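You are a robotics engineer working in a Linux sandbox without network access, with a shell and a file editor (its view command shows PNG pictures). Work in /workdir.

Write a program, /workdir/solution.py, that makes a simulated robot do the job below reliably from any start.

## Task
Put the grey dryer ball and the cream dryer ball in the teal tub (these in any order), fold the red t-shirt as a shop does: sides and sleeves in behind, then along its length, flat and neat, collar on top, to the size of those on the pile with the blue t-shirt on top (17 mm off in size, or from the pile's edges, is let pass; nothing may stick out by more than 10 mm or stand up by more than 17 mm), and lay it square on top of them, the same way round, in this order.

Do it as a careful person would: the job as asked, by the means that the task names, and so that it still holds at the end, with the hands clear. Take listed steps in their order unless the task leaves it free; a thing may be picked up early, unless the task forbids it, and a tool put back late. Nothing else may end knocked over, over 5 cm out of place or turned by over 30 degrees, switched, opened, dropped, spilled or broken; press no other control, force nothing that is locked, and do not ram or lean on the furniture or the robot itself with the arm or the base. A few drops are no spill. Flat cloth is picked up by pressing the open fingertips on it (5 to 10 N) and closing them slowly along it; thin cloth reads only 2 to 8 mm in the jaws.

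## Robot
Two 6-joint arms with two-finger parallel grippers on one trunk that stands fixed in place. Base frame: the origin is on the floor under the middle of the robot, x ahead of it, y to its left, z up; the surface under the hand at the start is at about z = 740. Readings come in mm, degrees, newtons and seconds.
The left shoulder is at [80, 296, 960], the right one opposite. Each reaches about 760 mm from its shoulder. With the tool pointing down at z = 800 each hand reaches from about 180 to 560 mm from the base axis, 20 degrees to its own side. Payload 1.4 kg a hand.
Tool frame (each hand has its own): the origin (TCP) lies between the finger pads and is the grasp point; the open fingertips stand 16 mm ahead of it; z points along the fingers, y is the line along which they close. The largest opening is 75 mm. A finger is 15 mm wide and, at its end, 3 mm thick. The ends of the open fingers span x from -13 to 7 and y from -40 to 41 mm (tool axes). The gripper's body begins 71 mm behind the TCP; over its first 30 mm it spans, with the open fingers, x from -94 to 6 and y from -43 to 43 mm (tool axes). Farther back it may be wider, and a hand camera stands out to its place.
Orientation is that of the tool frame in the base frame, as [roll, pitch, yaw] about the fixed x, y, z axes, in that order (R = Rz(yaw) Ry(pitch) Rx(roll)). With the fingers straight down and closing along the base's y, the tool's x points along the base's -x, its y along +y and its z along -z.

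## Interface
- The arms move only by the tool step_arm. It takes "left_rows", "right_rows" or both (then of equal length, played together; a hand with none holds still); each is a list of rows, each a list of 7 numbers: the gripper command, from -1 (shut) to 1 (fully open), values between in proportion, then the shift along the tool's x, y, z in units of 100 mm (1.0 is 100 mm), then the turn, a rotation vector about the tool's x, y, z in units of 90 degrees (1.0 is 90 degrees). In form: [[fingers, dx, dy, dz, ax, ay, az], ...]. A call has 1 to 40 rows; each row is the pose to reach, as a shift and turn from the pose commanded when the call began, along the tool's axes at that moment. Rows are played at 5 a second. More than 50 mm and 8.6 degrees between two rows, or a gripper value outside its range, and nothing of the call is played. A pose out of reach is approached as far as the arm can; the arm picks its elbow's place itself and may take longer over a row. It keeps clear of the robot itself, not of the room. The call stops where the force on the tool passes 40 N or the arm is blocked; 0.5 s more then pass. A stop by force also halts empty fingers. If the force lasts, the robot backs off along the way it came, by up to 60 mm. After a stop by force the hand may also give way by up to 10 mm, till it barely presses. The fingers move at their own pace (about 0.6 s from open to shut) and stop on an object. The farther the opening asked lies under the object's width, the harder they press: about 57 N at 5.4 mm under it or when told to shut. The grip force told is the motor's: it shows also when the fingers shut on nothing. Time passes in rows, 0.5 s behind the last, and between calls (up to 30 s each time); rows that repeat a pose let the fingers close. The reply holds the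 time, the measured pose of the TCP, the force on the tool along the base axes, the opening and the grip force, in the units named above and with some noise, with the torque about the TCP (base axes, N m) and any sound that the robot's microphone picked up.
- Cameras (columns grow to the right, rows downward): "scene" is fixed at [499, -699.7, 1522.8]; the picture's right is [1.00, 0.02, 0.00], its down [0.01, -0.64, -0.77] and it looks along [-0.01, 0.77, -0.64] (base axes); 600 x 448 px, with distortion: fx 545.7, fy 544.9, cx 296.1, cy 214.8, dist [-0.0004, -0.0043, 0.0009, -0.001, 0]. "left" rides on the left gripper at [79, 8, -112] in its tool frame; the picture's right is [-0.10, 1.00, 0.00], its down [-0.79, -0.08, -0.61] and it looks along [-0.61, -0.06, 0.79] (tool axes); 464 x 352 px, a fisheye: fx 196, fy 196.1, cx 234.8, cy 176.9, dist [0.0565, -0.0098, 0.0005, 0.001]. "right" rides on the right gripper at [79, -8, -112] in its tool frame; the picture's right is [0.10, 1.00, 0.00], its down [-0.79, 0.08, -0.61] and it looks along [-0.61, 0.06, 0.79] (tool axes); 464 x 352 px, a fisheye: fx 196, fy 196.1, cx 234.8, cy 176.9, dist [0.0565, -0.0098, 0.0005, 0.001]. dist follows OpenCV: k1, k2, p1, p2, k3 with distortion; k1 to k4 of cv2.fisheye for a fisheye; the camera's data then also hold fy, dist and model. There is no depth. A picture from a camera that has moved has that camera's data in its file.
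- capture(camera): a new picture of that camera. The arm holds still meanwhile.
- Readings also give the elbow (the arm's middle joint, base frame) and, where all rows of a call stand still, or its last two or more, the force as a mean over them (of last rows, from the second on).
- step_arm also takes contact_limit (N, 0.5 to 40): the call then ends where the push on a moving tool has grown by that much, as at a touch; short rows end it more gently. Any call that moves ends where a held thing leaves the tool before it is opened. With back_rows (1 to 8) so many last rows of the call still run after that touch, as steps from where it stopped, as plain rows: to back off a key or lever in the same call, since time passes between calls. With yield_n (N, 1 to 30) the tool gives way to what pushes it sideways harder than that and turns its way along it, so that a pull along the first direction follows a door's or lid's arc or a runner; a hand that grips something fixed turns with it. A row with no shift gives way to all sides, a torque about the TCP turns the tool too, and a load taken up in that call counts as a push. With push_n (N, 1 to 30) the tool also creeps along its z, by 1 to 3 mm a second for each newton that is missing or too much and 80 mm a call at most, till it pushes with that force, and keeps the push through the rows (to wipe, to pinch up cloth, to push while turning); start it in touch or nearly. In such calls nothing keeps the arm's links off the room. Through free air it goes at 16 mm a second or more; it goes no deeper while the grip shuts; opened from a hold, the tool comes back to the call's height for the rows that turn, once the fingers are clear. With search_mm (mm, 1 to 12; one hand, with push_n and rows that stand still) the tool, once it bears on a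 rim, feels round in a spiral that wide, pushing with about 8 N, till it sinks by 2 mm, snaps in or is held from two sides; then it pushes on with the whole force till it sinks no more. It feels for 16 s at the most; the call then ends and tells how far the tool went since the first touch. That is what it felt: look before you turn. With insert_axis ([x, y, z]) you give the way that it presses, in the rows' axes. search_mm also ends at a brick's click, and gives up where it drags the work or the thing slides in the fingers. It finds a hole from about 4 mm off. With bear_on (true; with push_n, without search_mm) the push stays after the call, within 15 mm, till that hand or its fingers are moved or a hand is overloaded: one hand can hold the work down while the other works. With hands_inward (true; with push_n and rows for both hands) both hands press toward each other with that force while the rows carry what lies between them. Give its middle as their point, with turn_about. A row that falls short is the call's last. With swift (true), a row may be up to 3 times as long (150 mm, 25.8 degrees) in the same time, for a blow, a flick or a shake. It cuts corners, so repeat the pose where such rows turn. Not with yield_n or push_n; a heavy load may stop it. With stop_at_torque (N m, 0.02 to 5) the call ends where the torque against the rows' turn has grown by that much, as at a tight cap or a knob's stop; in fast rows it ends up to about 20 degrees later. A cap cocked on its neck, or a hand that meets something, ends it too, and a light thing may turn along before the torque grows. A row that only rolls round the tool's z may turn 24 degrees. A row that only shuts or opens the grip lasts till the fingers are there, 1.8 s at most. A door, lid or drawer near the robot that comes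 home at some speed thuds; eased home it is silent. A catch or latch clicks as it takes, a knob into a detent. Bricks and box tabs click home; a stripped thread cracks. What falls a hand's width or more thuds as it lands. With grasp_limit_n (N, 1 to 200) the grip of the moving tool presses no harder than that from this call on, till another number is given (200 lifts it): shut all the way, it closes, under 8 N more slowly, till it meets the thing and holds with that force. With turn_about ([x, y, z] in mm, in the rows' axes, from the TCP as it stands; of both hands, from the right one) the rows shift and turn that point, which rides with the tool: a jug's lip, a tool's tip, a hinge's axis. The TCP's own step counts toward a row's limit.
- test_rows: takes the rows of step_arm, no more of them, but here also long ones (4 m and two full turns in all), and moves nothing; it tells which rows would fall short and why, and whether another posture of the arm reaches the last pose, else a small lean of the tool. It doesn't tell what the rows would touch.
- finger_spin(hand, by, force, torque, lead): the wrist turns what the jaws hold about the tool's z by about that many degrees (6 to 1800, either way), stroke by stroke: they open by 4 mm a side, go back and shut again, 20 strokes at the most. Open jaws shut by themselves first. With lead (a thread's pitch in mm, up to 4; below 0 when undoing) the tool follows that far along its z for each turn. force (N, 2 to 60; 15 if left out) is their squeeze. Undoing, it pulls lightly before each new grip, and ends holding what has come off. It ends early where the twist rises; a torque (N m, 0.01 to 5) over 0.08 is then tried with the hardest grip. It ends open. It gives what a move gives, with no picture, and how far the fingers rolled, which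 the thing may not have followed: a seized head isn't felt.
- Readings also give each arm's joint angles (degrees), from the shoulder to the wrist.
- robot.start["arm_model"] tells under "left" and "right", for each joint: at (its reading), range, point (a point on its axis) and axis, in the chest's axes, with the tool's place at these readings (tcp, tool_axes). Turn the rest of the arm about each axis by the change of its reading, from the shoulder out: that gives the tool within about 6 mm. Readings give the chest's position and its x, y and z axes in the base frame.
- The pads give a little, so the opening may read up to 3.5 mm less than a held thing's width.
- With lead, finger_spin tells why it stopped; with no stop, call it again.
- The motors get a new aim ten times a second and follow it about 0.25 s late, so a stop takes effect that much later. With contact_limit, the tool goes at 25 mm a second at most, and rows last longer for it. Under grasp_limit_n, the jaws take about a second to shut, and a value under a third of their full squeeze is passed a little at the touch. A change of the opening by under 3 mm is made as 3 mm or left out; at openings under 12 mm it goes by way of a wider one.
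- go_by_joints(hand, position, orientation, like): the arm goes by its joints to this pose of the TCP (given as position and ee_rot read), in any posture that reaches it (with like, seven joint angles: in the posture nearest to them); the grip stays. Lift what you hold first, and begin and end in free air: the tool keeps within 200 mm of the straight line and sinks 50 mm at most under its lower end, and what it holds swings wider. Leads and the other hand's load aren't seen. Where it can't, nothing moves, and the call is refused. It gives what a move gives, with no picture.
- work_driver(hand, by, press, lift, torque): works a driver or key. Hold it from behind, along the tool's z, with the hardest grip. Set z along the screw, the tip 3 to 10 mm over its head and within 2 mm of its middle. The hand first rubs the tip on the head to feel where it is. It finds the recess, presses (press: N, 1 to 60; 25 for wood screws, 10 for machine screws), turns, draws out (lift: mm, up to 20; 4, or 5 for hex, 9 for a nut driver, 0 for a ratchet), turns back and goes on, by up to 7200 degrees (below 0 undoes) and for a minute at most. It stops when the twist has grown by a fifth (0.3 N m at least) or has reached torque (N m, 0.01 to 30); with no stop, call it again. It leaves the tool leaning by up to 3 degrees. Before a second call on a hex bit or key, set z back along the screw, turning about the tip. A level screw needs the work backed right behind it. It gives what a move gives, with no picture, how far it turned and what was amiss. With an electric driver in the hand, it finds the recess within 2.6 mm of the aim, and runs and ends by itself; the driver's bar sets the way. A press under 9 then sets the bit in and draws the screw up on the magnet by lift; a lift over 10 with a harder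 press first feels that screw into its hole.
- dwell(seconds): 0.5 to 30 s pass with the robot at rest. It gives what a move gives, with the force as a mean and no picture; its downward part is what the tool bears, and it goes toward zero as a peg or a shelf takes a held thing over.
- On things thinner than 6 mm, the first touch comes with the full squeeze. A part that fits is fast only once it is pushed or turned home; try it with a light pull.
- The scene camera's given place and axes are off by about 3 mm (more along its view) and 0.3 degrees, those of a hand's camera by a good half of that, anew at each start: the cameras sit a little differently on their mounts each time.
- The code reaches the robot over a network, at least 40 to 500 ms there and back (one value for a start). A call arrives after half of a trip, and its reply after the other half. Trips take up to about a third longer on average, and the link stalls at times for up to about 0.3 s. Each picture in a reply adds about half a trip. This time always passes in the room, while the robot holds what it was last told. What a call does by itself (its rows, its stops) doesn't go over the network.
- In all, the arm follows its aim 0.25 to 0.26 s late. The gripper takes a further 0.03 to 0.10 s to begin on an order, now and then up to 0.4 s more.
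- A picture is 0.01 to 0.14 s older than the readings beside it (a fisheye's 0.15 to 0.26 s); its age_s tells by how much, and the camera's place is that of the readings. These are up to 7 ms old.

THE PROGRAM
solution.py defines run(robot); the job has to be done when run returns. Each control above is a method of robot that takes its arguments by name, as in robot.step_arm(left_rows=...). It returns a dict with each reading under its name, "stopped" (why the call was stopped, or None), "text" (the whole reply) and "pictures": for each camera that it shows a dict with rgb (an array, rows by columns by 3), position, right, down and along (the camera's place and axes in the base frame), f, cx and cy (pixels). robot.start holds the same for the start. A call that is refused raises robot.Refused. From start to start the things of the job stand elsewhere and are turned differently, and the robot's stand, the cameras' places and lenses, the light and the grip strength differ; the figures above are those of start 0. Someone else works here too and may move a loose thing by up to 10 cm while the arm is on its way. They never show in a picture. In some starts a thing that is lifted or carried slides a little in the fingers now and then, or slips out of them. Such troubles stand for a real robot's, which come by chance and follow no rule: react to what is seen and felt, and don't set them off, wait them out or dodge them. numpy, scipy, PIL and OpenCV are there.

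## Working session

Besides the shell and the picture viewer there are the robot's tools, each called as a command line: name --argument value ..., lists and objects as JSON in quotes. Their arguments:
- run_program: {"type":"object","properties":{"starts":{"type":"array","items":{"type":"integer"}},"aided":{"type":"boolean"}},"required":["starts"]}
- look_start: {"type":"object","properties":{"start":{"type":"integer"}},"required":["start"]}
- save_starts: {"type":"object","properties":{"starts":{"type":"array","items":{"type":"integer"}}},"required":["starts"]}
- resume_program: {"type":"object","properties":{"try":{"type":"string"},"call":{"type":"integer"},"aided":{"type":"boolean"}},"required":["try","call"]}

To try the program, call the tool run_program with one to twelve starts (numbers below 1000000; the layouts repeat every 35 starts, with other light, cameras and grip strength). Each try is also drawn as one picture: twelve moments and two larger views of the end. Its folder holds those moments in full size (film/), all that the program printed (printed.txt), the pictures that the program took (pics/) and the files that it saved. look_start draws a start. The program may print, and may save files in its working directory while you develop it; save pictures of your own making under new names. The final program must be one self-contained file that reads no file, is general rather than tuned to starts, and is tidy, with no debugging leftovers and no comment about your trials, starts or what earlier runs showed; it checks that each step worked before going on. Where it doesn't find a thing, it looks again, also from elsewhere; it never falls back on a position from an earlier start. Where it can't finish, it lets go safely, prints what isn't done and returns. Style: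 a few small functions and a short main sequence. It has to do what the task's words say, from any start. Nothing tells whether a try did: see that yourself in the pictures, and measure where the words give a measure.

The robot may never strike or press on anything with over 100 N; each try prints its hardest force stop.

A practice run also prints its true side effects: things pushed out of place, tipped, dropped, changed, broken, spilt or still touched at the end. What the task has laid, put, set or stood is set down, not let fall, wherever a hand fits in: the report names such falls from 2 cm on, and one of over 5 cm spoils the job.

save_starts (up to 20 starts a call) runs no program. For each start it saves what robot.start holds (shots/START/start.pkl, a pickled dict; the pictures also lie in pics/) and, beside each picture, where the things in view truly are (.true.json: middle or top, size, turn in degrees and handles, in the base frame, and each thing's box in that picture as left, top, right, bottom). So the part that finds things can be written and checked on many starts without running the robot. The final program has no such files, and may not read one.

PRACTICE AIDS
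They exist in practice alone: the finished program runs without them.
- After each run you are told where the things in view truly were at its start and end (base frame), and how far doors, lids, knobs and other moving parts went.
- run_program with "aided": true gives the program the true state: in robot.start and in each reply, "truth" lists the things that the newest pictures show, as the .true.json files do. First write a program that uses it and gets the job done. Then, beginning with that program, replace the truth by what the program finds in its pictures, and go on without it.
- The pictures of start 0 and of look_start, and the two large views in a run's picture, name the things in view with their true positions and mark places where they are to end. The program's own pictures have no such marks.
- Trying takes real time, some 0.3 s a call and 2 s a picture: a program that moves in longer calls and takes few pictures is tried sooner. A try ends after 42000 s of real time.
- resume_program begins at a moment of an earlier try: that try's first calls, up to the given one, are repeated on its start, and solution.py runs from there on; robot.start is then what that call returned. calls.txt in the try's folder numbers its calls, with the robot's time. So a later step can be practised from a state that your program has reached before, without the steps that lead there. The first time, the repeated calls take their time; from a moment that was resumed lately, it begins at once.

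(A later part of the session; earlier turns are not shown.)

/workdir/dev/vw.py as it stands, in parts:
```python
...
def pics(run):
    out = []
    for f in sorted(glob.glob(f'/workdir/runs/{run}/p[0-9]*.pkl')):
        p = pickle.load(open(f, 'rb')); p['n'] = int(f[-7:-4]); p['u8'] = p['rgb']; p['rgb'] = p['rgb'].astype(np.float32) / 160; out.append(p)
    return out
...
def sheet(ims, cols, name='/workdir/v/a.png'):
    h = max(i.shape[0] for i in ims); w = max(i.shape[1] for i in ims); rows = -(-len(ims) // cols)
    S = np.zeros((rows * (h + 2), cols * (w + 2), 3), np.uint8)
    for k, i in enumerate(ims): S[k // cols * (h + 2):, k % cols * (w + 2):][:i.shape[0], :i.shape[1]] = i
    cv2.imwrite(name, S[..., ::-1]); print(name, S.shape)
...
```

```bash
cd /workdir && cat src/e_ball.py src/g_run.py; sed -n 1,190p src/f_fold.py
```

```text
# ---------------------------------------------------------------- the dryer balls

DEEP = 8        # how far the fingertips reach past a ball's middle


def room(p, tub, pile):
    return np.minimum(gap(p, tub, TUB), gap(p, pile, PILE))


def ball_attitude(arm, p, tub, pile):
    """An attitude for taking a ball that keeps the open hand off the tub, the pile and the trunk."""
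    def merit(option):
        roll, R = option
        clearance = min(room(p + R[:, 1] * w, tub, pile) for w in (-55, 55))
        nearest = min((p + R @ [x, y, -75])[0] for x in (-94, 6) for y in (-62, 62))
        return min(clearance, 25) - abs(roll) / 6 - 100 * (not arm.reaches(p + R[:, 2] * DEEP, R)) + 3 * min(0, nearest - 165)

    spare = np.clip((650 - radius(arm.hand, p)) / 4, 3, 12)
    return max(((roll, arm.upright(p + 45 * UP, bearing(arm.hand, p) + roll, 262, spare)) for roll in range(-75, 76, 25)), key=merit)[1]


def take_ball(rig, hand, p, tub, pile):
    """Take the ball that lies at about p; False if there is none or it is not in the jaws."""
    rig.park(HAND[-SIDE[hand]])
    for _ in range(4):
        R = ball_attitude(rig.arm[hand], p, tub, pile)
        rig.travel(hand, p - R[:, 2] * 25 + 30 * UP, R, 75)
        picture = rig.look(hand)
        expected, p = p, find_ball(picture, p, 135, lambda at: gap(at, tub, TUB) > 0)
        if p is None:
            return False
        if np.linalg.norm(p - expected) < 15:
            break
    if (tint(sample(picture, lattice(p, 40, 40, TABLE)), "red") > 0).any():
        p = p + unit(picture["position"] - p) * 4 + 2 * UP
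    path = glide(rig.at(hand), p - R[:, 2] * 30) + glide((p - R[:, 2] * 30, R, 75), p + R[:, 2] * DEEP, step=14)
    if rig.play({hand: path + path[-1:]}):
        rig.play({hand: [(*rig.at(hand)[:2], 0)] * 7}, grasp_limit_n=25)
    if 38 < rig.arm[hand].width < 60:
        return True
    release_ball(rig, hand, 75)
    return False


def release_ball(rig, hand, opening):
    p, R, _ = rig.at(hand)
    rig.play({hand: [(p, R, opening)] * 3 + glide((p, R, opening), p - R[:, 2] * 30 + 40 * UP, step=20)}, grasp_limit_n=200)


def carry_ball(rig, hand, goal, R, tub, pile):
    """Carry the ball, as low as the things on the table allow, to above a place; False if it was lost."""
    tip, R0, _ = rig.at(hand)
    start = (tip - R0[:, 2] * DEEP, R0, 0)
    path = [(point(p, TABLE + BALL + 36 + 24 * np.clip((95 - room(p, tub, pile)) / 30, 0, 1)) + Rp[:, 2] * DEEP, Rp, 0)
            for p, Rp, _ in [start] + glide(start, goal, R, step=24)]
    return rig.carry({hand: glide(rig.at(hand), path[0][0], step=15) + path[1:]}, 35)


def set_ball_down(rig, hand, goal, R):
    above = glide(rig.at(hand), point(goal + R[:, 2] * DEEP, rig.at(hand)[0][2]), R, step=15)
    rig.play({hand: above + glide(above[-1], goal + R[:, 2] * DEEP, step=12)})
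    release_ball(rig, hand, 63)


def fetch_ball(rig, relay, tub, pile, least):
    """Get a ball from the table into the left hand; the right hand first brings it to relay where that is needed."""
    for picture in views(rig, "right"):
        p = find_ball(picture, (480, 0), 650, lambda at: room(at, tub, pile) > 10, least)
        if p is not None and radius("left", p) > max(590, radius("right", p)):
            if not take_ball(rig, "right", p, tub, pile):
                continue
            R = rig.arm["right"].reaching(relay + 60 * UP)
            if not carry_ball(rig, "right", relay, R, tub, pile):
                release_ball(rig, "right", 75)
                return False
            set_ball_down(rig, "right", relay, R)
            p = point(relay, TABLE + BALL)
        if p is not None and take_ball(rig, "left", p, tub, pile):
            return True
    return False


def put_in_tub(rig, along, tub, pile):
    """Set the ball in the left hand down in the tub, so far along from its middle."""
    for _ in range(3):
        goal = place(tub, [along, 0], TABLE + BALL + 7)
        R = rig.arm["left"].reaching(goal + 60 * UP, tub[2])
        if not carry_ball(rig, "left", goal, R, tub, pile):
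            return release_ball(rig, "left", 75)
        seen = find_shape(rig.look("left"), "teal", oblong(*TUB), TUB_TOP, tub, 220)
        expected, tub = tub, tub if seen is None else np.array([*seen[:2], (seen[2] + 90) % 180 - 90])
        if np.linalg.norm((tub - expected)[:2]) < 15:
            break
    set_ball_down(rig, "left", place(tub, [along, 0], goal[2]), R)


def balls_in_tub(picture, tub):
    balls = []
    for _ in range(2):
        p = find_ball(picture, tub, 90, lambda at: np.all(
            [gap(at, tub, TUB) < -12] + [np.linalg.norm(at - ball, axis=-1) > 42 for ball in balls], axis=0))
        if p is not None:
            balls.append(p)
    return balls


def stow_balls(rig, shirt, pile):
    """Put both balls in the tub and return the tub's frame."""
    tub, relay = None, np.array([420, 0.6 * shirt[1], TABLE + BALL + 6])
    for least in (0.62, 0.62, 0.62, 0.58, 0.54, 0.5, 0.5):
        tub = find_tub(rig, tub)
        inside = balls_in_tub(rig.look("left"), tub)
        if len(inside) == 2:
            return tub
        if fetch_ball(rig, relay, tub, pile, least):
            put_in_tub(rig, -42 if inside and local(tub, inside[0])[0] > 0 else 42, tub, pile)
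    raise Trouble("the two balls are not both in the tub")


# ---------------------------------------------------------------- the job

def withdraw(rig):
    """Set down and let go whatever a hand still holds, and move both hands clear."""
    for hand, arm in rig.arm.items():
        if arm.opening < 10:
            rig.go(hand, point(arm.aim[0], TABLE + 8), step=10, contact_limit=8)
            p, R, _ = rig.at(hand)
            rig.play({hand: [(p, R, 60)] * 3 + [(p + 40 * UP, R, 60)]}, grasp_limit_n=200)
    for _ in range(2):      # one hand may be in the other's way at first
        rig.park(*SIDE)


def run(robot):
    rig = Rig(robot)
    to_do = ["the dryer balls in the tub", "the shirt's sides folded in", "the shirt folded along its length", "the shirt square on the pile"]
    try:
        shirt = calibrate(rig)
        pile = find_pile(rig)
        choose(shirt, pile, rig)  # dev
        tub = stow_balls(rig, shirt, pile)
        to_do.pop(0)
        stage("flat")  # dev
        strip = fold_sides(rig, shirt)
        to_do.pop(0)
        stage("centre")  # dev
        packet, size = fold_length(rig, strip, shirt[0], tub, pile)
        to_do.pop(0)
        stage("behind")  # dev
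        lay_on_pile(rig, packet, size, pile)
        stage("end")  # dev
    except (Trouble, robot.Refused) as trouble:
        print(f"Stopped because {trouble}. Not done: {'; '.join(to_do)}.")
        log("TROUBLE", trouble)  # dev
    withdraw(rig)
    report(rig)  # dev


# ---------------------------------------------------------------- handling cloth

def find_shirt(rig, folded, near, hand=None):
    """The frame and the border of the shirt, with these sides folded in, measured from above."""
    z = TABLE + 3 + 2 * len(folded)
    for guess in sightings(rig, "red", outline(*folded), z, "right", near):
        centre = place(guess, [225, 0])
        looker = hand or nearer(centre)
        yaw = 0 if abs(guess[2] % 180 - 90) < 45 else -SIDE[looker] * 90
        edge = border(rig.look_down(centre, looker, yaw), "red", centre, 330, z)
        frame, support = best_fit(edge, outline(*folded), guess)
        log("  cloth", frame, support)  # dev
        report(rig, False)  # dev
        if support > 450 and abs(frame[2] - near[2]) < 35:
            return frame, edge
    raise Trouble("the red t-shirt does not lie as it should")


def measure_packet(rig, near, floor=TABLE):
    """The frame and the size of the folded shirt, measured from above."""
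    for guess in sightings(rig, "red", oblong(*PILE) + [PILE[0] / 2, 0, 0, 0], floor + 16, "right", near):
        centre = place(guess, [110, 0])
        yaw = -90 if radius("right", centre) > 480 or floor > TABLE else 90
        picture = rig.look_down(centre + 35 * heading(yaw), "right", yaw, z=floor + 180)
        found = find_packet(picture, np.array([*guess[:2], near[2]]), floor + 16)
        report(rig, False)  # dev
        if found and abs(found[1] - PILE).max() < 45:
            return found
    raise Trouble("the folded shirt has not the size of those on the pile")


def slide(rig, frames, presses, force, floor=TABLE):
    """Press open fingertips on the cloth and slide it through a row of frames.

    presses: hand -> (place in the frame, yaw of the hand in the frame, its least lean)."""
    steps, paths = [frames[0]], {}
    for a, b in zip(frames, frames[1:]):
        n = int(max(np.linalg.norm((b - a)[:2]) / 26, abs(b[2] - a[2]) / 7.5)) + 1
        steps += [a + (b - a) * (i + 1) / n for i in range(n)]
    for hand, (uw, yaw, lean) in presses.items():
        places = np.array([place(frame, uw, floor + 3) for frame in steps])
        ways = np.diff(places, axis=0, prepend=places[:1])
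        path = [(p, rig.arm[hand].reaching(p + (25 if lean else 60) * UP, frame[2] + yaw, least=lean), 75,
                 force * (0.35 * way / (np.linalg.norm(way) + 2) - UP)) for p, way, frame in zip(places, ways, steps)]
        (p, R, *_), (q, S, *_) = path[0], path[-1]
        before, after = (at + [0, SIDE[hand] * np.clip(60 - SIDE[hand] * at[1], 0, 70) * (len(presses) - 1), 72] for at in (p, q))
        paths[hand] = [(before, R, 75), (p + 42 * UP, R, 75), (p + 18 * UP, R, 75), (p + 5 * UP, R, 75), (p, R, 75, -force / 2 * UP),
                       *path, path[-1], (q, S, 75, -force / 2 * UP), (q + 16 * UP, S, 75), (q + 44 * UP, S, 75), (after, S, 75)]
    rig.park(*(hand for hand in SIDE if hand not in paths))
    rig.gather({hand: path[0][:2] for hand, path in paths.items()}, 75)
    rig.play({hand: path[1:] for hand, path in paths.items()})


def slide_shirt(rig, folded, frame, goal):
    """Slide the shirt to a frame with both hands on the side that leads; returns what find_shirt then sees."""
    way = unit(local(frame, goal))
    lead = 1 if way[1] > 0 else -1
    spots = [[u + 30 * way[0], way[1] * (52 if lead in folded else 110)] for u in (70, 345)][::1 if abs(frame[2]) < 90 else -1]
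    halfway = place((frame + goal) / 2, spots[1])
    far = nearer(halfway)
    slide(rig, [frame, goal], {far: (spots[1], bearing(far, halfway) - goal[2], 30),
                               HAND[-SIDE[far]]: (spots[0], 72 * SIDE[far] - goal[2], 30)}, 4.5)
    return find_shirt(rig, folded, goal, far)


def move_shirt(rig, folded, frame, goal):
    """Bring the shirt to a frame, in several goes if need be; returns where it has got to."""
    for near_enough in (10, 32, 32):
        if np.linalg.norm((goal - frame) * [1, 1, 3]) > near_enough:
            frame = slide_shirt(rig, folded, frame, np.array(goal, float))[0]
    return frame


def pinch(rig, model, frame, grips, opening, z, force=5.0, hover=45, reach=70, tilt=4, floor=TABLE):
    """Pinch the cloth's edge. grips: hand -> (place on the edge, bearing outward, attitude).

    Returns for each hand where, in the frame, the cloth in its jaws lay."""
    def middle(hand, frame):
        return place(frame, grips[hand][0], floor + 1) + heading(grips[hand][1]) * (6 - opening / 2)

    def tilted(hand, most):
        """The grip's attitude with the outer finger lowered, as far as the reach allows."""
        choices = [rotvec(heading(grips[hand][1] + 90) * k) @ grips[hand][2] for k in range(most, -1, -1)]
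        return next((R for R in choices if rig.arm[hand].motors(middle(hand, frame) + 30 * UP, R)[2] > 32), choices[-1])

    held = {}
    for attempt, thinnest in enumerate((1.5, 1.3, 0.9, 0.9)):
        Rs = {hand: tilted(hand, tilt + 3 * attempt) for hand in grips if hand not in held}
        height, push = hover - 14 * len(held), -(force + 1.5 * attempt) * UP
        rig.gather({hand: (middle(hand, frame) + height * UP, R) for hand, R in Rs.items()}, opening)
        frames, paths, spots = {}, {}, {}
        for hand, R in Rs.items():
            edge = border(rig.look(hand), "red", place(frame, grips[hand][0]), reach, z)
            seen, support = fit(edge, model, frame, (30, 18, 10, 6), stiff=1)
            frames[hand] = seen if support > 50 and rig.arm[hand].motors(middle(hand, seen) + 30 * UP, R)[2] > 24 else frame
            log("  local", hand, middle(hand, seen) - middle(hand, frame), support, "tilt", angles(R @ grips[hand][2].T), frames[hand] is seen)  # dev
            p = middle(hand, frames[hand])
            paths[hand] = [(p + h * UP, R, opening) for h in (height / 2 + 14, 16, 5)] + [(p, R, opening, push * k) for k in (0.4, 1)]
        rig.play(paths)
        for hand, R in Rs.items():
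            p, out = point(rig.arm[hand].tip(), floor + 1), heading(grips[hand][1])
            spots[hand] = local(frames[hand], p - out * opening / 2)
            paths[hand] = [(p - out * opening / 2 * t, R, opening * (1 - t), push - 2 * out) for t in (0.25, 0.5, 0.75, 1, 1)]
        rig.play(paths)
        held.update({hand: spots[hand] for hand in Rs if rig.arm[hand].width > thinnest})
        log("  held", held)  # dev
        if len(held) == len(grips):
            return held
        rig.play({hand: [(point(rig.arm[hand].tip(), floor + h), R, 0 if hand in held else min(opening, k))
                         for h, k in ((4, 0), (9, 12), (14, 12), (30, 75))] for hand, R in Rs.items()})
    raise Trouble("the cloth could not be pinched")


# ---------------------------------------------------------------- folding the sides in

def arch(y, span):
    """The height of a flap's edge, y before its fold line, that lay span from it."""
    return 15 + 0.9 * (span - np.hypot(y, 12) + 12 * abs(y) / span)


def let_go(state, away, rise):
    """Open the jaws, draw them off the cloth's edge and lift them."""
    p, R, _ = state
    path = [(p, R, 24)] * 2 + glide((p, R, 24), p + away + 10 * UP, step=12)
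    for way in rise:
        path += glide(path[-1], path[-1][0] + way, step=30)
    return path


def fold_over(rig, frame, side, model, spots):
    """Pinch a side of the shirt at these spots (hand -> place on its edge) and lay it over the fold line."""
    far, out, grips, paths = HAND[side], heading(frame[2] + 91 * side), {}, {}
    for hand, uw in spots.items():
        arm, p = rig.arm[hand], place(frame, uw)
        lean = next((lean for lean in range(-8, -24, -2) if arm.clears_trunk(p, attitude(frame[2], lean))), -24)
        R = arm.reaching(p + 45 * UP, frame[2], spare=12) if hand == far else attitude(frame[2], lean)
        grips[hand] = uw, frame[2] + 90 * side, R
    held = pinch(rig, model, frame, grips, 30, TABLE + 3)
    spans = {hand: max(10, side * w - np.interp(u, [17, 335], [V["near_line"], V["far_line"]])) for hand, (u, w) in held.items()}
    longest = max(spans.values())
    n = int(longest / 8) + 2
    for hand, span in spans.items():
        start, R0 = point(rig.arm[hand].tip(), TABLE + 1), grips[hand][2]
        end = start - out * 2 * span
        if hand == far:
            R1, pace = rig.arm[far].reaching(end - out * 16 + 45 * UP, frame[2], bearing(far, end), spare=6), 1.7
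            leave = -16 * out, [10 * out + 40 * UP]
        else:       # this hand leans aside and backs away to let the other pass
            R1, pace = rotvec(heading(frame[2]) * 35 * side) @ R0, 3.3
            leave = -20 * out, [50 * UP - 30 * out, [30, 0, 50] - 130 * out]
        paths[hand] = []
        for t in np.arange(1, n + 1) / n:
            y = np.clip(longest * (1 - 2 * t), -span, span)
            paths[hand].append((start + out * (y - span) + UP * arch(y, span), between((0, R0), (0, R1), min(1, pace * t))[1], 0))
            if y == -span:
                break
        paths[hand] += let_go(paths[hand][-1], *leave)
    sabotage(paths, "side", side)  # dev
    rig.carry(paths, -1)
    rig.park(HAND[-side])


def stray_spot(edge, frame, side):
    """Where to take cloth that lies outside a folded side, the sleeve before the hem; None if there is none."""
    u, w = local(frame, edge).T
    for zone, slant in (((200, 480), 0), ((-30, 200), 0.3)):
        stray = (side * w > 112) & (u > zone[0]) & (u < zone[1])
        log("  stray", zone, stray.sum(), np.sort(side * w[(u > zone[0]) & (u < zone[1])])[-12:][:1])  # dev
        if stray.sum() > 12:
            i = np.argmax(np.where(stray, side * w - slant * u, -np.inf))
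            return [max(u[i], 16), w[i]]
    return None


def fold_side(rig, frame, side, folded):
    """Fold a side in by its sleeve's tip and its hem's corner, then whatever of it still lies outside."""
    model, spots = outline(*folded), {HAND[side]: [337, side * 260], HAND[-side]: [16, side * 166.5]}
    for _ in range(4):
        fold_over(rig, frame, side, model, spots)
        frame, edge = find_shirt(rig, folded + [side], frame, HAND[side])
        spot = stray_spot(edge, frame, side)
        if spot:
            centre = place(frame, [max(spot[0], 100), side * 100])
            edge = border(rig.look_down(centre, nearer(centre), -90 * side), "red", centre, 250, TABLE + 4)
            spot = stray_spot(edge, frame, side)
        if not spot:
            return frame
        model, spots = local_border(frame, edge), {HAND[side if spot[0] > 200 else -side]: spot}
```

```bash
cd /workdir && sed -n 190,400p src/f_fold.py
```

```text
        model, spots = local_border(frame, edge), {HAND[side if spot[0] > 200 else -side]: spot}
    raise Trouble("a side of the shirt does not stay folded in")


def fold_sides(rig, frame):
    """Fold both sides in, each after sliding the shirt to where the hands reach it; returns the strip's frame."""
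    frame = find_shirt(rig, [], frame)[0]
    side, x = 1 if frame[1] < 0 else -1, max(234, frame[0] - 40)
    stage("side 1")  # dev
    frame = fold_side(rig, move_shirt(rig, [], frame, [x, -side * max(V["aside"], abs(frame[1]) - 10), 0]), side, [])
    stage("side 2")  # dev
    return fold_side(rig, move_shirt(rig, [side], frame, [x, side * V["aside"], 0]), -side, [side])


# ---------------------------------------------------------------- folding it along its length

def turn_round(rig, frame, goal, tub, pile):
    """Turn the strip half round about its middle, clear of the tub and the pile, with a hand on each end."""
    y = max(np.arange(-150, 151, 5), key=lambda y: min(room([frame[0] + 220, y], tub, pile), 255) - abs(y - frame[1]) / 1000)
    start, end = shifted(move_shirt(rig, [1, -1], frame, [max(234, frame[0]), y, 0]), 220), shifted(goal, 220)
    stage("turn")  # dev
    way = 1 if start[1] > 0 else -1
    end[2] = 185 * way
    spots = {HAND[way]: [338, way * 32], HAND[-way]: [75, -way * 32]}
    for part in range(3):
        frames = [shifted(start + (end - start) * [t, max(0, 3 * t - 2), t], -220) for t in np.linspace(part, part + 1, 9) / 3]
        presses = {}
        for hand, uw in sorted(spots.items(), key=lambda spot: -place(frames[4], spot[1])[0]):
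            p = place(frames[4], uw)
            presses[hand] = uw, (bearing(hand, p) if p[0] > 390 else -95 * SIDE[hand]) - frames[4][2], 26
        slide(rig, frames, presses, 6)
    return find_shirt(rig, [1, -1], goal, HAND[-way])


def camera_clear(tip, R, tub, pile):
    camera = tip + R @ CAMERA
    return camera[2] > TABLE + (69 if room(camera, tub, pile) < 28 else 42)


def landing_attitude(arm, p, facing, tub, pile):
    """An attitude for laying a shoulder down at p, with the jaws as nearly square to the fold as the reach allows."""
    for slant in range(V["slant"], 19, -4):
        R = arm.reaching(p, facing - SIDE[arm.hand] * slant, least=36)
        if arm.reaches(p, R, 4) and R[2, 2] < -0.74 and camera_clear(p, R, tub, pile):
            break
    log("  slant", arm.hand, slant, np.degrees(np.arccos(-R[2, 2])).round())  # dev
    return R


def roll_over(rig, strip, edge, tub, pile):
    """Lift the strip's shoulders, which point at the robot, draw it straight and roll them over onto its hem.

    Returns the folded shirt's frame; or None, with the strip laid flat again, if a shoulder slipped."""
    hem = fit(edge[local(strip, edge)[:, 0] < 210], outline(1, -1), strip, (25, 14, 8))[0]
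    facing, grips, paths = strip[2] - 180, {}, {}
    for hand, side in SIDE.items():
        corner, leans = [431, -side * 86], [attitude(facing - side * 116, lean) for lean in (38, 35, 32)]
        R = next((R for R in leans if camera_clear(place(strip, corner), R, tub, pile)), leans[-1])
        grips[hand] = corner, facing + side * 154, R
    held = pinch(rig, outline(1, -1), strip, grips, V["bite"], TABLE + 5, hover=70, tilt=V["tilt"])
    back = min(place(strip, uw)[0] for uw in held.values()) - V["back_x"]
    log("  hem", hem, "strip", strip, "back", back)  # dev
    hem = shifted(hem, back + local(hem, strip)[0])
    sweep = heading(hem[2] - 180) * V["sweep"]
    for hand, side in SIDE.items():
        (u, w), R0 = held[hand], grips[hand][2]
        first, end = place(strip, [u + back, w - side * V["spread"]]), place(hem, [V["sum"] - u, w - side * V["spread"]])
        R1 = landing_attitude(rig.arm[hand], end + sweep + 40 * UP, hem[2] - 180, tub, pile)
        start, last = point(rig.arm[hand].tip(), TABLE + 1), end - unit(sweep) * V["drop"] + V["cap"] * UP
        first = first + V["cap"] * UP
        paths[hand] = ([(start + (first - start) * t, R0, 0) for t in (0.12, 0.3, 0.5, 0.7, 0.87, 1)]
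                       + [(*between((first, R0), (last, R1), t), 0) for t in np.arange(1, 16) / 15]
                       + [(last + (end + V["land"] * UP - last) * t, R1, 0) for t in (0.25, 0.5, 0.75, 1)])
    sabotage(paths, "length", 0)  # dev
    if rig.carry(paths, 0.6) or rig.passed(paths) > 21:
        steps = ((0.4, 0, 23), (0.8, 0, 46), (1, 6, 46), (1, 25, 46), (0, 60, 46))
        rig.play({hand: [(path[-1][0] + sweep * k + up * UP, path[-1][1], opening) for k, up, opening in steps] for hand, path in paths.items()})
        return shifted(hem, 195, 0, -180)
    for hand, path in {hand: path[:rig.passed(paths)] for hand, path in paths.items()}.items():
        paths[hand] = path[:4:-1] + glide(path[:6][-1], point(path[:6][-1][0], TABLE + 15), step=20)
        paths[hand] += let_go(paths[hand][-1], 0 * UP, [60 * UP])
    rig.carry(paths, -1)
    return None


def fold_length(rig, strip, edge_x, tub, pile):
    """Turn the strip so that its collar points at the robot and fold it; returns the folded shirt's frame and size."""
    goal = np.array([max(668, edge_x + 412), np.clip(0, pile[1] + 300, tub[1] - 275), 180])
    strip, edge = turn_round(rig, strip, goal, tub, pile)
    for _ in range(3):
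        for _ in range(2):
            if not -12 < strip[0] - goal[0] < 32 or abs(strip[1] - goal[1]) > 40 or abs(strip[2] - 180) > 10:
                strip, edge = slide_shirt(rig, [1, -1], strip, goal)
        stage("length")  # dev
        packet = roll_over(rig, strip, edge, tub, pile)
        if packet is not None:
            return measure_packet(rig, packet)
        strip, edge = slide_shirt(rig, [1, -1], find_shirt(rig, [1, -1], shifted(strip, 70))[0], goal)
    raise Trouble("the shirt's shoulders keep slipping")


# ---------------------------------------------------------------- laying it on the pile

def offset(packet, goal):
    """How far the folded shirt's middle is from its goal, along and across, and by how much it is turned."""
    return np.array([*local(shifted(goal, 110), shifted(packet, 110)), (packet[2] - goal[2] + 180) % 360 - 180])


def bring_behind(rig, packet, size, pile):
    """Slide the folded shirt to just behind the pile; returns its frame and size there."""
    goal = shifted(pile, PILE[0] / 2 + 32)
    for _ in range(3):
        if (abs(offset(packet, goal) - [10, 0, 0]) > [24, 12, 5]).any():
            start, end = shifted(packet, 110), shifted(goal, 110)
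            start[2] = end[2] + offset(packet, goal)[2]
            beside = min(local(end, start)[1], 225)
            slide(rig, [start] + [shifted(end, 0, beside)] * bool(beside > 60) + [end], {"right": ([0, 0], 0, 0)}, 6)
            packet, size = measure_packet(rig, goal)
            log("  OFF", offset(packet, goal))  # dev
    return packet, size


def trailing(picture, goal, u, size):
    """How far to the left of its goal the collar end of the shirt trails while it is drawn by its fold, now at u."""
    u, w, _, across = local_border(goal, border(picture, "red", place(goal, [u + 170, 0]), 170, TABLE + 8)).T
    side = w[(across > 0.8) & (w > 25) & (u > u.max(initial=0) - 60)]
    log("  trailing", np.median(side) - size[1] / 2 + 6, len(side))  # dev
    return np.median(side) - size[1] / 2 + 6 if len(side) > 15 else 0


def draw_onto(rig, packet, size, pile, goal):
    """Take the middle of the fold and draw the shirt over the pile's far edge to its goal; False if it slipped."""
    hand, opening, floor = "right", 36, PILE_TOP if gap(packet, pile, PILE) < 0 else TABLE
    R = rig.arm[hand].reaching(place(packet, [opening - 7, 0], floor + 45), packet[2] - 90, packet[2], least=6)
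    u, w = pinch(rig, oblong(*size) + [size[0] / 2, 0, 0, 0], packet, {hand: ([0, V["hitch"]], packet[2] + 180, R)},
                 opening, floor + 14, 5.5, reach=130, tilt=0, floor=floor)[hand]
    end = max(u - 6, 193 - goal[0])
    length, lean = local(goal, rig.arm[hand].tip())[0] - end, np.clip(0.7 * (place(goal, [end, 0])[0] - 240), -32, 0)
    trails, aside = [], 0
    for leg in ([length - 10, length - 25], [length - 55, 135], [105, 50], [19, 0]):  # V
        path = [rig.at(hand)]
        for left in (min(left, length - 10) for left in leg):
            z = min(np.interp(length - left, [10, 25], [28, 75]), np.interp(left, [0, 19, 135], [22, 56, 75]))
            p = place(goal, [end + left, w + aside * min(1, left / V["turn_at"])], PILE_TOP + z)
            tilt = np.interp(left, [19, 135, length - 25, length - 10], [lean, lean / 3, 6, 12]) if length > 160 else lean
            R = rig.arm[hand].reaching(p, goal[2] - 90, goal[2], least=int(tilt)) if tilt > 0 else attitude(goal[2] - 90, tilt, goal[2])
            pull = heading(goal[2] + 180) * min(1, (length - left) / 200)
            path += [(*step, pull) for step in glide(path[-1], p, R, step=28)]
        held = rig.carry({hand: path[1:]}, 0.6)
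        if not held or leg[-1] == 0:
            break
        trails.append(trailing(rig.look(hand), goal, end + leg[-1], size))
        report(rig, False)  # dev
        if leg[-1] > 100:  # V
            aside = np.clip(-V["gain"][0] * trails[0] - V["gain"][1] * trails[-1], -36, 36)
        log("  aside", aside)  # dev
    p, R, _ = rig.at(hand)
    rig.play({hand: [(p - R[:, 2] * out + up * UP, R, 28) for out, up in ((0, 3), (0, 6), (20, 8), (45, 25))]})
    return held


def nudge(rig, p, way, yaw, twist, opening):
    """Press the fingertips on the shirt on the pile at p and move them along a way, going by the arm's readings."""
    arm, push = rig.arm["right"], -V["press"] * UP
    R = arm.upright(p + 60 * UP, yaw, 250)
    rig.travel("right", p + 70 * UP, R, opening)
    rig.play({"right": [(p + h * UP, R, opening) for h in (42, 18)] + [(p, R, opening, push * k) for k in (0.5, 1, 1)]})
    target, R = arm.tip() + way, turn("z", twist) @ R
    log("  nudge", p, way, twist)  # dev
    for _ in range(4):
        if np.linalg.norm((target - arm.tip())[:2]) > 1.5:
            p = p + point(target - arm.tip(), 0)
            rig.play({"right": [(p, R, opening, push)] * 2})
    p = point(arm.tip(), p[2])
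    rig.play({"right": [(p, R, opening, push), (p, R, opening, push / 2)] + [(p + h * UP, R, opening) for h in (12, 35, 70)]})


def square_up(rig, packet, size, goal):
    """Pat the shirt's fold flat, and nudge whichever end lies off its goal; returns its frame and size."""
    for w in (-55, 55):
        nudge(rig, place(packet, [V["pat_u"], w], PILE_TOP + 8), 0 * UP, packet[2] - 90, 0, 40)
        rig.look("right"); report(rig, False)  # dev
    for attempt in range(4):
        packet, size = measure_packet(rig, goal, PILE_TOP)
        log("  OFF", offset(packet, goal))  # dev
        front, back = (place(goal, [u, 0]) - place(packet, [u, 0]) for u in (0, size[0]))
        if attempt == 3 or max(np.linalg.norm(front), np.linalg.norm(back)) < V["enough"]:
            return packet, size
        u = 60 if np.linalg.norm(front) > np.linalg.norm(back) else V["spot"]
        way = place(goal, [u, 0]) - place(packet, [u, 0])
        nudge(rig, place(packet, [u, 0], PILE_TOP + 8), way + V["extra"] * unit(way), packet[2] + V["press_yaw"], -offset(packet, goal)[2], 75)


def lay_on_pile(rig, packet, size, pile):
    """Get the folded shirt onto the pile and slide it square."""
    pile = find_pile(rig, pile)
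    packet, size = bring_behind(rig, packet, size, pile)
    goal = shifted(pile, max(-3 - size[0] / 2, 168 - pile[0]))
    log("  PILE", pile, "goal", goal)  # dev
    for _ in range(3):
        stage("draw")  # dev
        held = draw_onto(rig, packet, size, pile, goal)
        packet, size = measure_packet(rig, goal if held else shifted(goal, local(goal, rig.at("right")[0])[0] - 28), PILE_TOP)
        log("  OFF", offset(packet, goal))  # dev
        if offset(packet, goal)[0] < 40:
            break
    stage("square")  # dev
    packet, size = square_up(rig, packet, size, goal)
    rig.travel("right", *rig.arm["right"].reachable(place(pile, [70, 240], 790), attitude(-45, 45)), 75); rig.look("right")  # dev
    if (abs(offset(packet, goal)) > [17, 17, 8]).any() or abs(size - PILE).max() > 20:
        raise Trouble("the folded shirt does not match the pile's edges")
```

```bash
cd /workdir && grep -n "==\|ball\|pic \|TEXT\|TRUTH\|cloth\|local\|held" runs/019_start280/log.txt | cut -c1-260 | sed -n 1,140p; cat dev/vw.py; cat tmp/s6.py
```

```text
1:  pic 1 scene calibrate 
4:  pic 2 scene calibrate 
6:  pic 3 left survey 
8:  pic 4 left survey 
10:  pic 5 left survey 
12:  pic 6 left survey 
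14:  pic 7 left survey 
16:  pic 8 left survey 
18:  pic 9 left survey 
20:  pic 10 left survey 
23:  pic 11 right survey 
25:  pic 12 right survey 
27:  pic 13 right survey 
29:  pic 14 right survey 
31:  pic 15 right survey 
33:  pic 16 right survey 
35:  pic 17 right survey 
37:  pic 18 right survey 
43:  pic 19 scene views 
46:  pic 20 right locate 
50:== balls [63.4|221]
52:  pic 21 scene views balls
55:  pic 22 left locate balls
57:  pic 23 left stow_balls balls
58:  ball None 0.58
59:  ball None 0.58
61:  pic 24 scene views balls
62:  ball [ 697.5 -203.5  765.5] 0.89
64:  pic 25 right take_ball balls
65:  ball [ 709.5 -202.5  765.5] 0.85
68:[81.6|273] take_ball/play r at [ 706.4 -200.3  747.2] err [ -8.6   1.4 -12.5] rot [-0.3  2.   0. ] F [-0.3 -0.5  1.3] w 75.0
76:[87.0|286] take_ball/play r at [ 731.1 -197.6  788.1] err [16.1  4.  28.4] rot [ 0.8 -4.9 -0. ] F [-3.3 -0.2  2.6] w 0.0
81:[89.4|295] release_ball/play r at [ 695.8 -203.   826.5] err [1.4 1.8 5.1] rot [ 0.1 -0.9 -0.1] F [-14.8  -1.9  -0.4] w 74.9
83:  pic 26 right views balls
84:  ball [503.  542.5 765.5] 0.69
87:  pic 27 left take_ball balls
88:  ball None 0.58
91:  pic 28 right views balls
92:  ball None 0.62
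94:  pic 29 right views balls
95:  ball None 0.62
97:  pic 30 right views balls
98:  ball [ 688.  -203.   765.5] 0.72
100:  pic 31 right take_ball balls
101:  ball [ 695.  -199.   765.5] 0.85
102:[113.2|367] take_ball/play r at [ 695.3 -199.2  745.4] err [ -5.   -1.  -14.1] rot [-0.3  2.   0.3] F [ 9.1  1.2 -1.8] w 74.9
103:[116.4|379] take_ball/play r at [ 705.8 -198.   763.7] err [5.5 0.2 4.2] rot [-0.  -1.3  0.2] F [-6.1 -1.5  1.1] w 50.9
107:[122.1|531] set_ball_down/play r at [422.9  49.2 765.1] err [ 1.7 -0.6  1.5] rot [-0.  -0.3 -0.2] F [ 0.5 -0.5  0.7] w 50.9
108:[124.3|547] release_ball/play r at [416.8  42.9 829.2] err [ 0.1 -2.6 -3.8] rot [-0.5  0.3 -0.2] F [-2.7 -2.9 -2.7] w 62.9
111:  pic 32 left take_ball balls
112:  ball [421.5  45.6 765.5] 0.99
113:[133.0|572] take_ball/play l at [419.5  44.7 764.8] err [-0.7 -2.   1.7] rot [-0.1  0.   0.2] F [-0.6  0.   0.1] w 75.0
114:[136.3|595] take_ball/play l at [419.3  44.8 763.3] err [-0.9 -1.9  0.2] rot [-0.1  0.   0.2] F [ 1.2 -1.5  1.8] w 49.6
116:  pic 33 left put_in_tub balls
118:[143.2|638] set_ball_down/play l at [554.7 436.6 766.3] err [-1.   1.4  1.6] rot [ 0.2  0.  -0. ] F [-4.7 -2.1  1.1] w 49.6
119:[145.9|648] release_ball/play l at [549.7 435.5 830.9] err [ 0.3  0.2 -3.1] rot [0.1 0.3 0. ] F [10.3  2.2 -0.3] w 62.5
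121:  pic 34 left locate balls
123:  pic 35 left stow_balls balls
124:  ball [558.1 430.4 765.5] 0.98
125:  ball None 0.58
127:  pic 36 scene views balls
128:  ball [383.5 310.5 765.5] 0.88
130:  pic 37 left take_ball balls
131:  ball [388.5 316.  765.5] 0.86
132:[158.2|687] take_ball/play l at [388.4 316.2 757.9] err [-0.1  0.2  0.4] rot [-0.2 -0.2 -0.1] F [-0.5 -0.9  1.1] w 74.7
133:[161.4|698] take_ball/play l at [386.7 316.3 756.1] err [-1.8  0.3 -1.4] rot [-0.   0.3 -0.3] F [ 1.6 -0.4  1.1] w 50.9
135:  pic 38 left put_in_tub balls
137:[166.1|719] set_ball_down/play l at [470.2 436.2 766.7] err [-0.3  0.3  2.2] rot [ 0.2 -0.2 -0. ] F [ 0.  -0.1  1.5] w 50.9
138:[168.2|726] release_ball/play l at [468.5 435.5 831.2] err [-2.  -0.4 -3.3] rot [ 0.   0.3 -0.1] F [ 3.1  0.5 -2.4] w 62.9
140:  pic 39 left locate balls
142:  pic 40 left stow_balls balls
143:  ball [558.  430.8 765.5] 0.99
144:  ball [472.5 432.3 765.5] 0.97
145:== flat [171.8|740]
147:  pic 41 left find_shirt flat
148:  cloth [271.3  80.6  -0.9] 816
149:TRUTH flat {'centre': [498.0, 89.0, 744.0], 'corners': [[276.0, -87.0, 742.0], [710.0, 17.0, 746.0], [614.0, 337.0, 743.0], [275.0, 246.0, 742.0]], 'top_z': 766.0, 'own_corners': [[276.0, -87.0, 742.0], [275.0, 246.0, 742.0], [624.0, 329.0, 742.0], [517.0,
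150:== side 1 [174.6|748]
157:  pic 42 left find_shirt side 1
158:  cloth [242.   80.6  -2.1] 750
159:TRUTH side 1 {'centre': [471.0, 85.0, 744.0], 'corners': [[246.0, -85.0, 742.0], [686.0, 14.0, 744.0], [601.0, 323.0, 742.0], [250.0, 247.0, 742.0]], 'top_z': 765.0, 'own_corners': [[246.0, -85.0, 742.0], [250.0, 247.0, 742.0], [601.0, 323.0, 742.0], [498.
163:  pic 43 right pinch side 1
164:  local right [0. 0. 0.] 0 tilt [ 4.  -0.1  0. ] False
165:  pic 44 left pinch side 1
166:  local left [5.5 2.6 0. ] 136 tilt [ 4.  -0.1  0. ] True
171:  held {'left': array([  17. , -143.6])}
175:  pic 45 right pinch side 1
176:  local right [0. 0. 0.] 0 tilt [ 7.  -0.3 -0. ] False
179:  held {'left': array([  17. , -143.6])}
182:  pic 46 right pinch side 1
183:  local right [0. 0. 0.] 0 tilt [10.  -0.4  0. ] False
186:  held {'left': array([  17. , -143.6])}
189:  pic 47 right pinch side 1
190:  local right [0. 0. 0.] 0 tilt [13.  -0.5 -0. ] False
193:  held {'left': array([  17. , -143.6])}
195:TROUBLE the cloth could not be pinched
196:  TEXT go/play ["stopped in row 3 (left hand): the force on the tool changed by as much as was asked; the commanded pose now lies on the row's line, as far along as the tool got"]
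202:  pic 48 scene report side 1
203:TRUTH side 1 {'centre': [471.0, 84.0, 744.0], 'corners': [[248.0, -80.0, 744.0], [686.0, 14.0, 743.0], [587.0, 331.0, 742.0], [248.0, 243.0, 742.0]], 'top_z': 765.0, 'own_corners': [[248.0, -80.0, 744.0], [248.0, 243.0, 742.0], [597.0, 323.0, 742.0], [499.
"""Viewing of the pictures kept by a run."""
import sys, glob, pickle, re, numpy as np, cv2
sys.path.insert(0, '/workdir')
G = {}
for f in ('a_geo', 'b_see', 'c_arm', 'd_cal', 'e_ball', 'f_fold'): exec(open(f'/workdir/src/{f}.py').read(), G)
G['log'] = lambda *a: None
def pics(run):
    out = []
    for f in sorted(glob.glob(f'/workdir/runs/{run}/p[0-9]*.pkl')):
        p = pickle.load(open(f, 'rb')); p['n'] = int(f[-7:-4]); p['u8'] = p['rgb']; p['rgb'] = p['rgb'].astype(np.float32) / 160; out.append(p)
    return out
def pick(P, stage=None, tag=None, camera=None):
    return [p for p in P if (stage is None or p['stage'] == stage) and (tag is None or p['tag'] == tag) and (camera is None or p['camera'] == camera)]
def top(p, c, rx, ry, z, s=1.0, label='', marks=(), polys=()):
    xs = c[0] + rx - np.arange(int(2 * rx * s)) / s; ys = c[1] + ry - np.arange(int(2 * ry * s)) / s
    g = G['point'](np.stack(np.meshgrid(xs, ys, indexing='ij'), -1), z)
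    im = np.clip(G['sample'](p, g) * 200, 0, 255).astype(np.uint8).copy()
    px = lambda m: (int(round((c[1] + ry - m[1]) * s)), int(round((c[0] + rx - m[0]) * s)))
    for m in marks: cv2.circle(im, px(m), 2, (0, 255, 0), -1)
    for poly in polys: cv2.polylines(im, [np.array([px(m[:2]) for m in poly])], True, (0, 255, 255), 1)
    cv2.putText(im, label, (3, 13), 0, 0.45, (0, 0, 0), 3); cv2.putText(im, label, (3, 13), 0, 0.45, (255, 255, 0), 1)
    return im
def raw(p, label='', s=1.0, box=None):
    im = np.clip(p['rgb'] * 200, 0, 255).astype(np.uint8)
    if box: im = im[box[1]:box[3], box[0]:box[2]]
    im = cv2.resize(im, None, fx=s, fy=s, interpolation=cv2.INTER_CUBIC)
    cv2.putText(im, label, (3, 13), 0, 0.45, (0, 0, 0), 3); cv2.putText(im, label, (3, 13), 0, 0.45, (255, 255, 0), 1)
    return im
def sheet(ims, cols, name='/workdir/v/a.png'):
    h = max(i.shape[0] for i in ims); w = max(i.shape[1] for i in ims); rows = -(-len(ims) // cols)
    S = np.zeros((rows * (h + 2), cols * (w + 2), 3), np.uint8)
    for k, i in enumerate(ims): S[k // cols * (h + 2):, k % cols * (w + 2):][:i.shape[0], :i.shape[1]] = i
    cv2.imwrite(name, S[..., ::-1]); print(name, S.shape)
def shirt(p): return p['truth']['red t-shirt']
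import sys, re, numpy as np
sys.path.insert(0,'/workdir/dev')
from vw import *
ims=[]
for spec in sys.argv[1:]:
    run, ns = spec.split(':'); P = {p['n']: p for p in pics(run)}
    for n in ns.split(','):
        p = P[int(n)]; im = p['whole'] if 'whole' in p else p['u8']
        im = np.clip(im.astype(float) * 1.25, 0, 255).astype(np.uint8)
        im = cv2.resize(im[70:300, 110:360], None, fx=1.8, fy=1.8, interpolation=cv2.INTER_CUBIC)
        cv2.putText(im, f"{run} {n} {p['camera']}", (3, 15), 0, 0.55, (255, 255, 0), 2); ims.append(im)
sheet(ims, 3)
```

```bash
cd /workdir && ls runs/019_start280 | head -100; ls runs/019_start280/film; ls runs/019_start280/pics | head -5
```

```text
calls.txt
film
film.png
log.txt
p001.pkl
p002.pkl
p003.pkl
p004.pkl
p005.pkl
p006.pkl
p007.pkl
p008.pkl
p009.pkl
p010.pkl
p011.pkl
p012.pkl
p013.pkl
p014.pkl
p015.pkl
p016.pkl
p017.pkl
p018.pkl
p019.pkl
p020.pkl
p021.pkl
p022.pkl
p023.pkl
p024.pkl
p025.pkl
p026.pkl
p027.pkl
p028.pkl
p029.pkl
p030.pkl
p031.pkl
p032.pkl
p033.pkl
p034.pkl
p035.pkl
p036.pkl
p037.pkl
p038.pkl
p039.pkl
p040.pkl
p041.pkl
p042.pkl
p043.pkl
p044.pkl
p045.pkl
p046.pkl
p047.pkl
p048.pkl
pics
printed.txt
solution.py
00_0s.png
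01_6s.png
02_27s.png
03_59s.png
04_76s.png
05_87s.png
06_104s.png
07_128s.png
08_154s.png
09_184s.png
10_220s.png
11_238s.png
000_left.json
000_left.png
000_right.json
000_right.png
000_scene.json
```

```bash
cd /workdir && sed -n 60,108p runs/019_start280/log.txt | cut -c1-330; python - <<'E'
import sys; sys.path.insert(0,'/workdir/dev')
from vw import *
P={p['n']:p for p in pics('019_start280')}
ims=[]
for n in (24,25,26,30,31,41):
    p=P[n]; im=p['whole'] if 'whole' in p else p['u8']
    im=np.clip(im*1.25,0,255).astype(np.uint8)
    im=cv2.resize(im,(464,352)); cv2.putText(im,str(n),(3,15),0,0.6,(255,255,0),2); ims.append(im)
sheet(ims,3)
E
```

```text
[75.7|258] travel/play l at [269.7 452.1 959.6] err [-0.3  2.1 -0.4] rot [ 0.2 -0.  -0.1] F [2.8 1.  2.1] w 75.0
  pic 24 scene views balls
  ball [ 697.5 -203.5  765.5] 0.89
[79.9|268] travel/play r at [ 681.6 -203.9  818.8] err [1.2 2.2 5.3] rot [ 0.1 -0.4  0.1] F [ 2.3 -0.4  2.5] w 75.0
  pic 25 right take_ball balls
  ball [ 709.5 -202.5  765.5] 0.85
  OUT OF RANGE right [ 715.  -201.7  759.7] [ 8.3 88.9 13.9 37.3  1.   2.3]
  OUT OF RANGE right [ 715.  -201.7  759.7] [ 8.3 88.9 13.9 37.3  1.   2.3]
[81.6|273] take_ball/play r at [ 706.4 -200.3  747.2] err [ -8.6   1.4 -12.5] rot [-0.3  2.   0. ] F [-0.3 -0.5  1.3] w 75.0
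  OUT OF RANGE right [ 715.  -201.7  759.7] [ 8.3 88.9 13.9 37.3  1.   2.3]
  OUT OF RANGE right [ 715.  -201.7  759.7] [ 8.3 88.9 13.9 37.3  1.   2.3]
  OUT OF RANGE right [ 715.  -201.7  759.7] [ 8.3 88.9 13.9 37.3  1.   2.3]
  OUT OF RANGE right [ 715.  -201.7  759.7] [ 8.3 88.9 13.9 37.3  1.   2.3]
  OUT OF RANGE right [ 715.  -201.7  759.7] [ 8.3 88.9 13.9 37.3  1.   2.3]
  OUT OF RANGE right [ 715.  -201.7  759.7] [ 8.3 88.9 13.9 37.3  1.   2.3]
  OUT OF RANGE right [ 715.  -201.7  759.7] [ 8.3 88.9 13.9 37.3  1.   2.3]
[87.0|286] take_ball/play r at [ 731.1 -197.6  788.1] err [16.1  4.  28.4] rot [ 0.8 -4.9 -0. ] F [-3.3 -0.2  2.6] w 0.0
  OUT OF RANGE right [ 715.  -201.7  759.7] [ 8.3 88.9 13.9 37.3  1.   2.3]
  OUT OF RANGE right [ 715.  -201.7  759.7] [ 8.3 88.9 13.9 37.3  1.   2.3]
  OUT OF RANGE right [ 715.  -201.7  759.7] [ 8.3 88.9 13.9 37.3  1.   2.3]
  OUT OF RANGE right [ 709.8 -202.4  775.1] [ 8.3 80.1 28.4 31.7  1.   2.3]
[89.4|295] release_ball/play r at [ 695.8 -203.   826.5] err [1.4 1.8 5.1] rot [ 0.1 -0.9 -0.1] F [-14.8  -1.9  -0.4] w 74.9
[92.4|302] travel/play r at [ 375.3 -141.4  959.5] err [-2.9 -5.  -7.5] rot [-0.6  1.4  0.2] F [-2.6 -1.7 -3.3] w 74.9
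  pic 26 right views balls
  ball [503.  542.5 765.5] 0.69
[95.9|312] travel/play r at [ 271.5 -449.7  960.9] err [1.5 0.3 0.9] rot [-0.5 -0.2  0.2] F [2.4 0.5 0.3] w 74.9
[98.5|320] travel/play l at [500.9 538.6 822.1] err [ 0.5 -0.4  2. ] rot [-0.1 -0.4  0.1] F [1.8 0.6 1.4] w 75.0
  pic 27 left take_ball balls
  ball None 0.58
[101.5|330] travel/play l at [269.2 452.3 960.7] err [-0.8  2.3  0.7] rot [0.1 0.4 0.1] F [3.6 1.7 1.6] w 75.0
[103.7|336] travel/play r at [ 489.5 -298.2  970.3] err [-3.1  1.9  2.5] rot [0.2 0.5 0.4] F [-6.6  0.  -2.1] w 74.9
  pic 28 right views balls
  ball None 0.62
[105.9|343] travel/play r at [ 344.1 -404.5  968.3] err [-0.8  0.7  0.3] rot [ 0.   0.1 -0.2] F [ 4.3 -1.5  1.3] w 74.9
  pic 29 right views balls
  ball None 0.62
[108.1|350] travel/play r at [ 435.1 -509.3  968. ] err [-3.3  2.4  0.3] rot [ 0.2  0.8 -0.2] F [-3.8  2.9 -1. ] w 74.9
  pic 30 right views balls
  ball [ 688.  -203.   765.5] 0.72
[111.5|360] travel/play r at [ 672.  -204.2  816.3] err [0.6 1.3 2.2] rot [0.1 0.2 0.4] F [ 2.4 -0.2  2.1] w 74.9
  pic 31 right take_ball balls
  ball [ 695.  -199.   765.5] 0.85
[113.2|367] take_ball/play r at [ 695.3 -199.2  745.4] err [ -5.   -1.  -14.1] rot [-0.3  2.   0.3] F [ 9.1  1.2 -1.8] w 74.9
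[116.4|379] take_ball/play r at [ 705.8 -198.   763.7] err [5.5 0.2 4.2] rot [-0.  -1.3  0.2] F [-6.1 -1.5  1.1] w 50.9
  OUT OF RANGE right [ 700.3 -198.2  783.6] [ 8.8 78.2 29.2 34.8  0.8  2.6]
  OUT OF RANGE right [ 700.3 -198.2  795.6] [ 8.8 77.8 27.2 37.1  0.8  2.6]
[120.8|518] carry/play r at [424.9  49.1 795.4] err [ 3.7 -0.7  1.8] rot [ 0.  -0.5 -0.2] F [-1.8 -1.4  1.2] w 50.9
[122.1|531] set_ball_down/play r at [422.9  49.2 765.1] err [ 1.7 -0.6  1.5] rot [-0.  -0.3 -0.2] F [ 0.5 -0.5  0.7] w 50.9
[124.3|547] release_ball/play r at [416.8  42.9 829.2] err [ 0.1 -2.6 -3.8] rot [-0.5  0.3 -0.2] F [-2.7 -2.9 -2.7] w 62.9
/workdir/v/a.png (708, 1398, 3)
```

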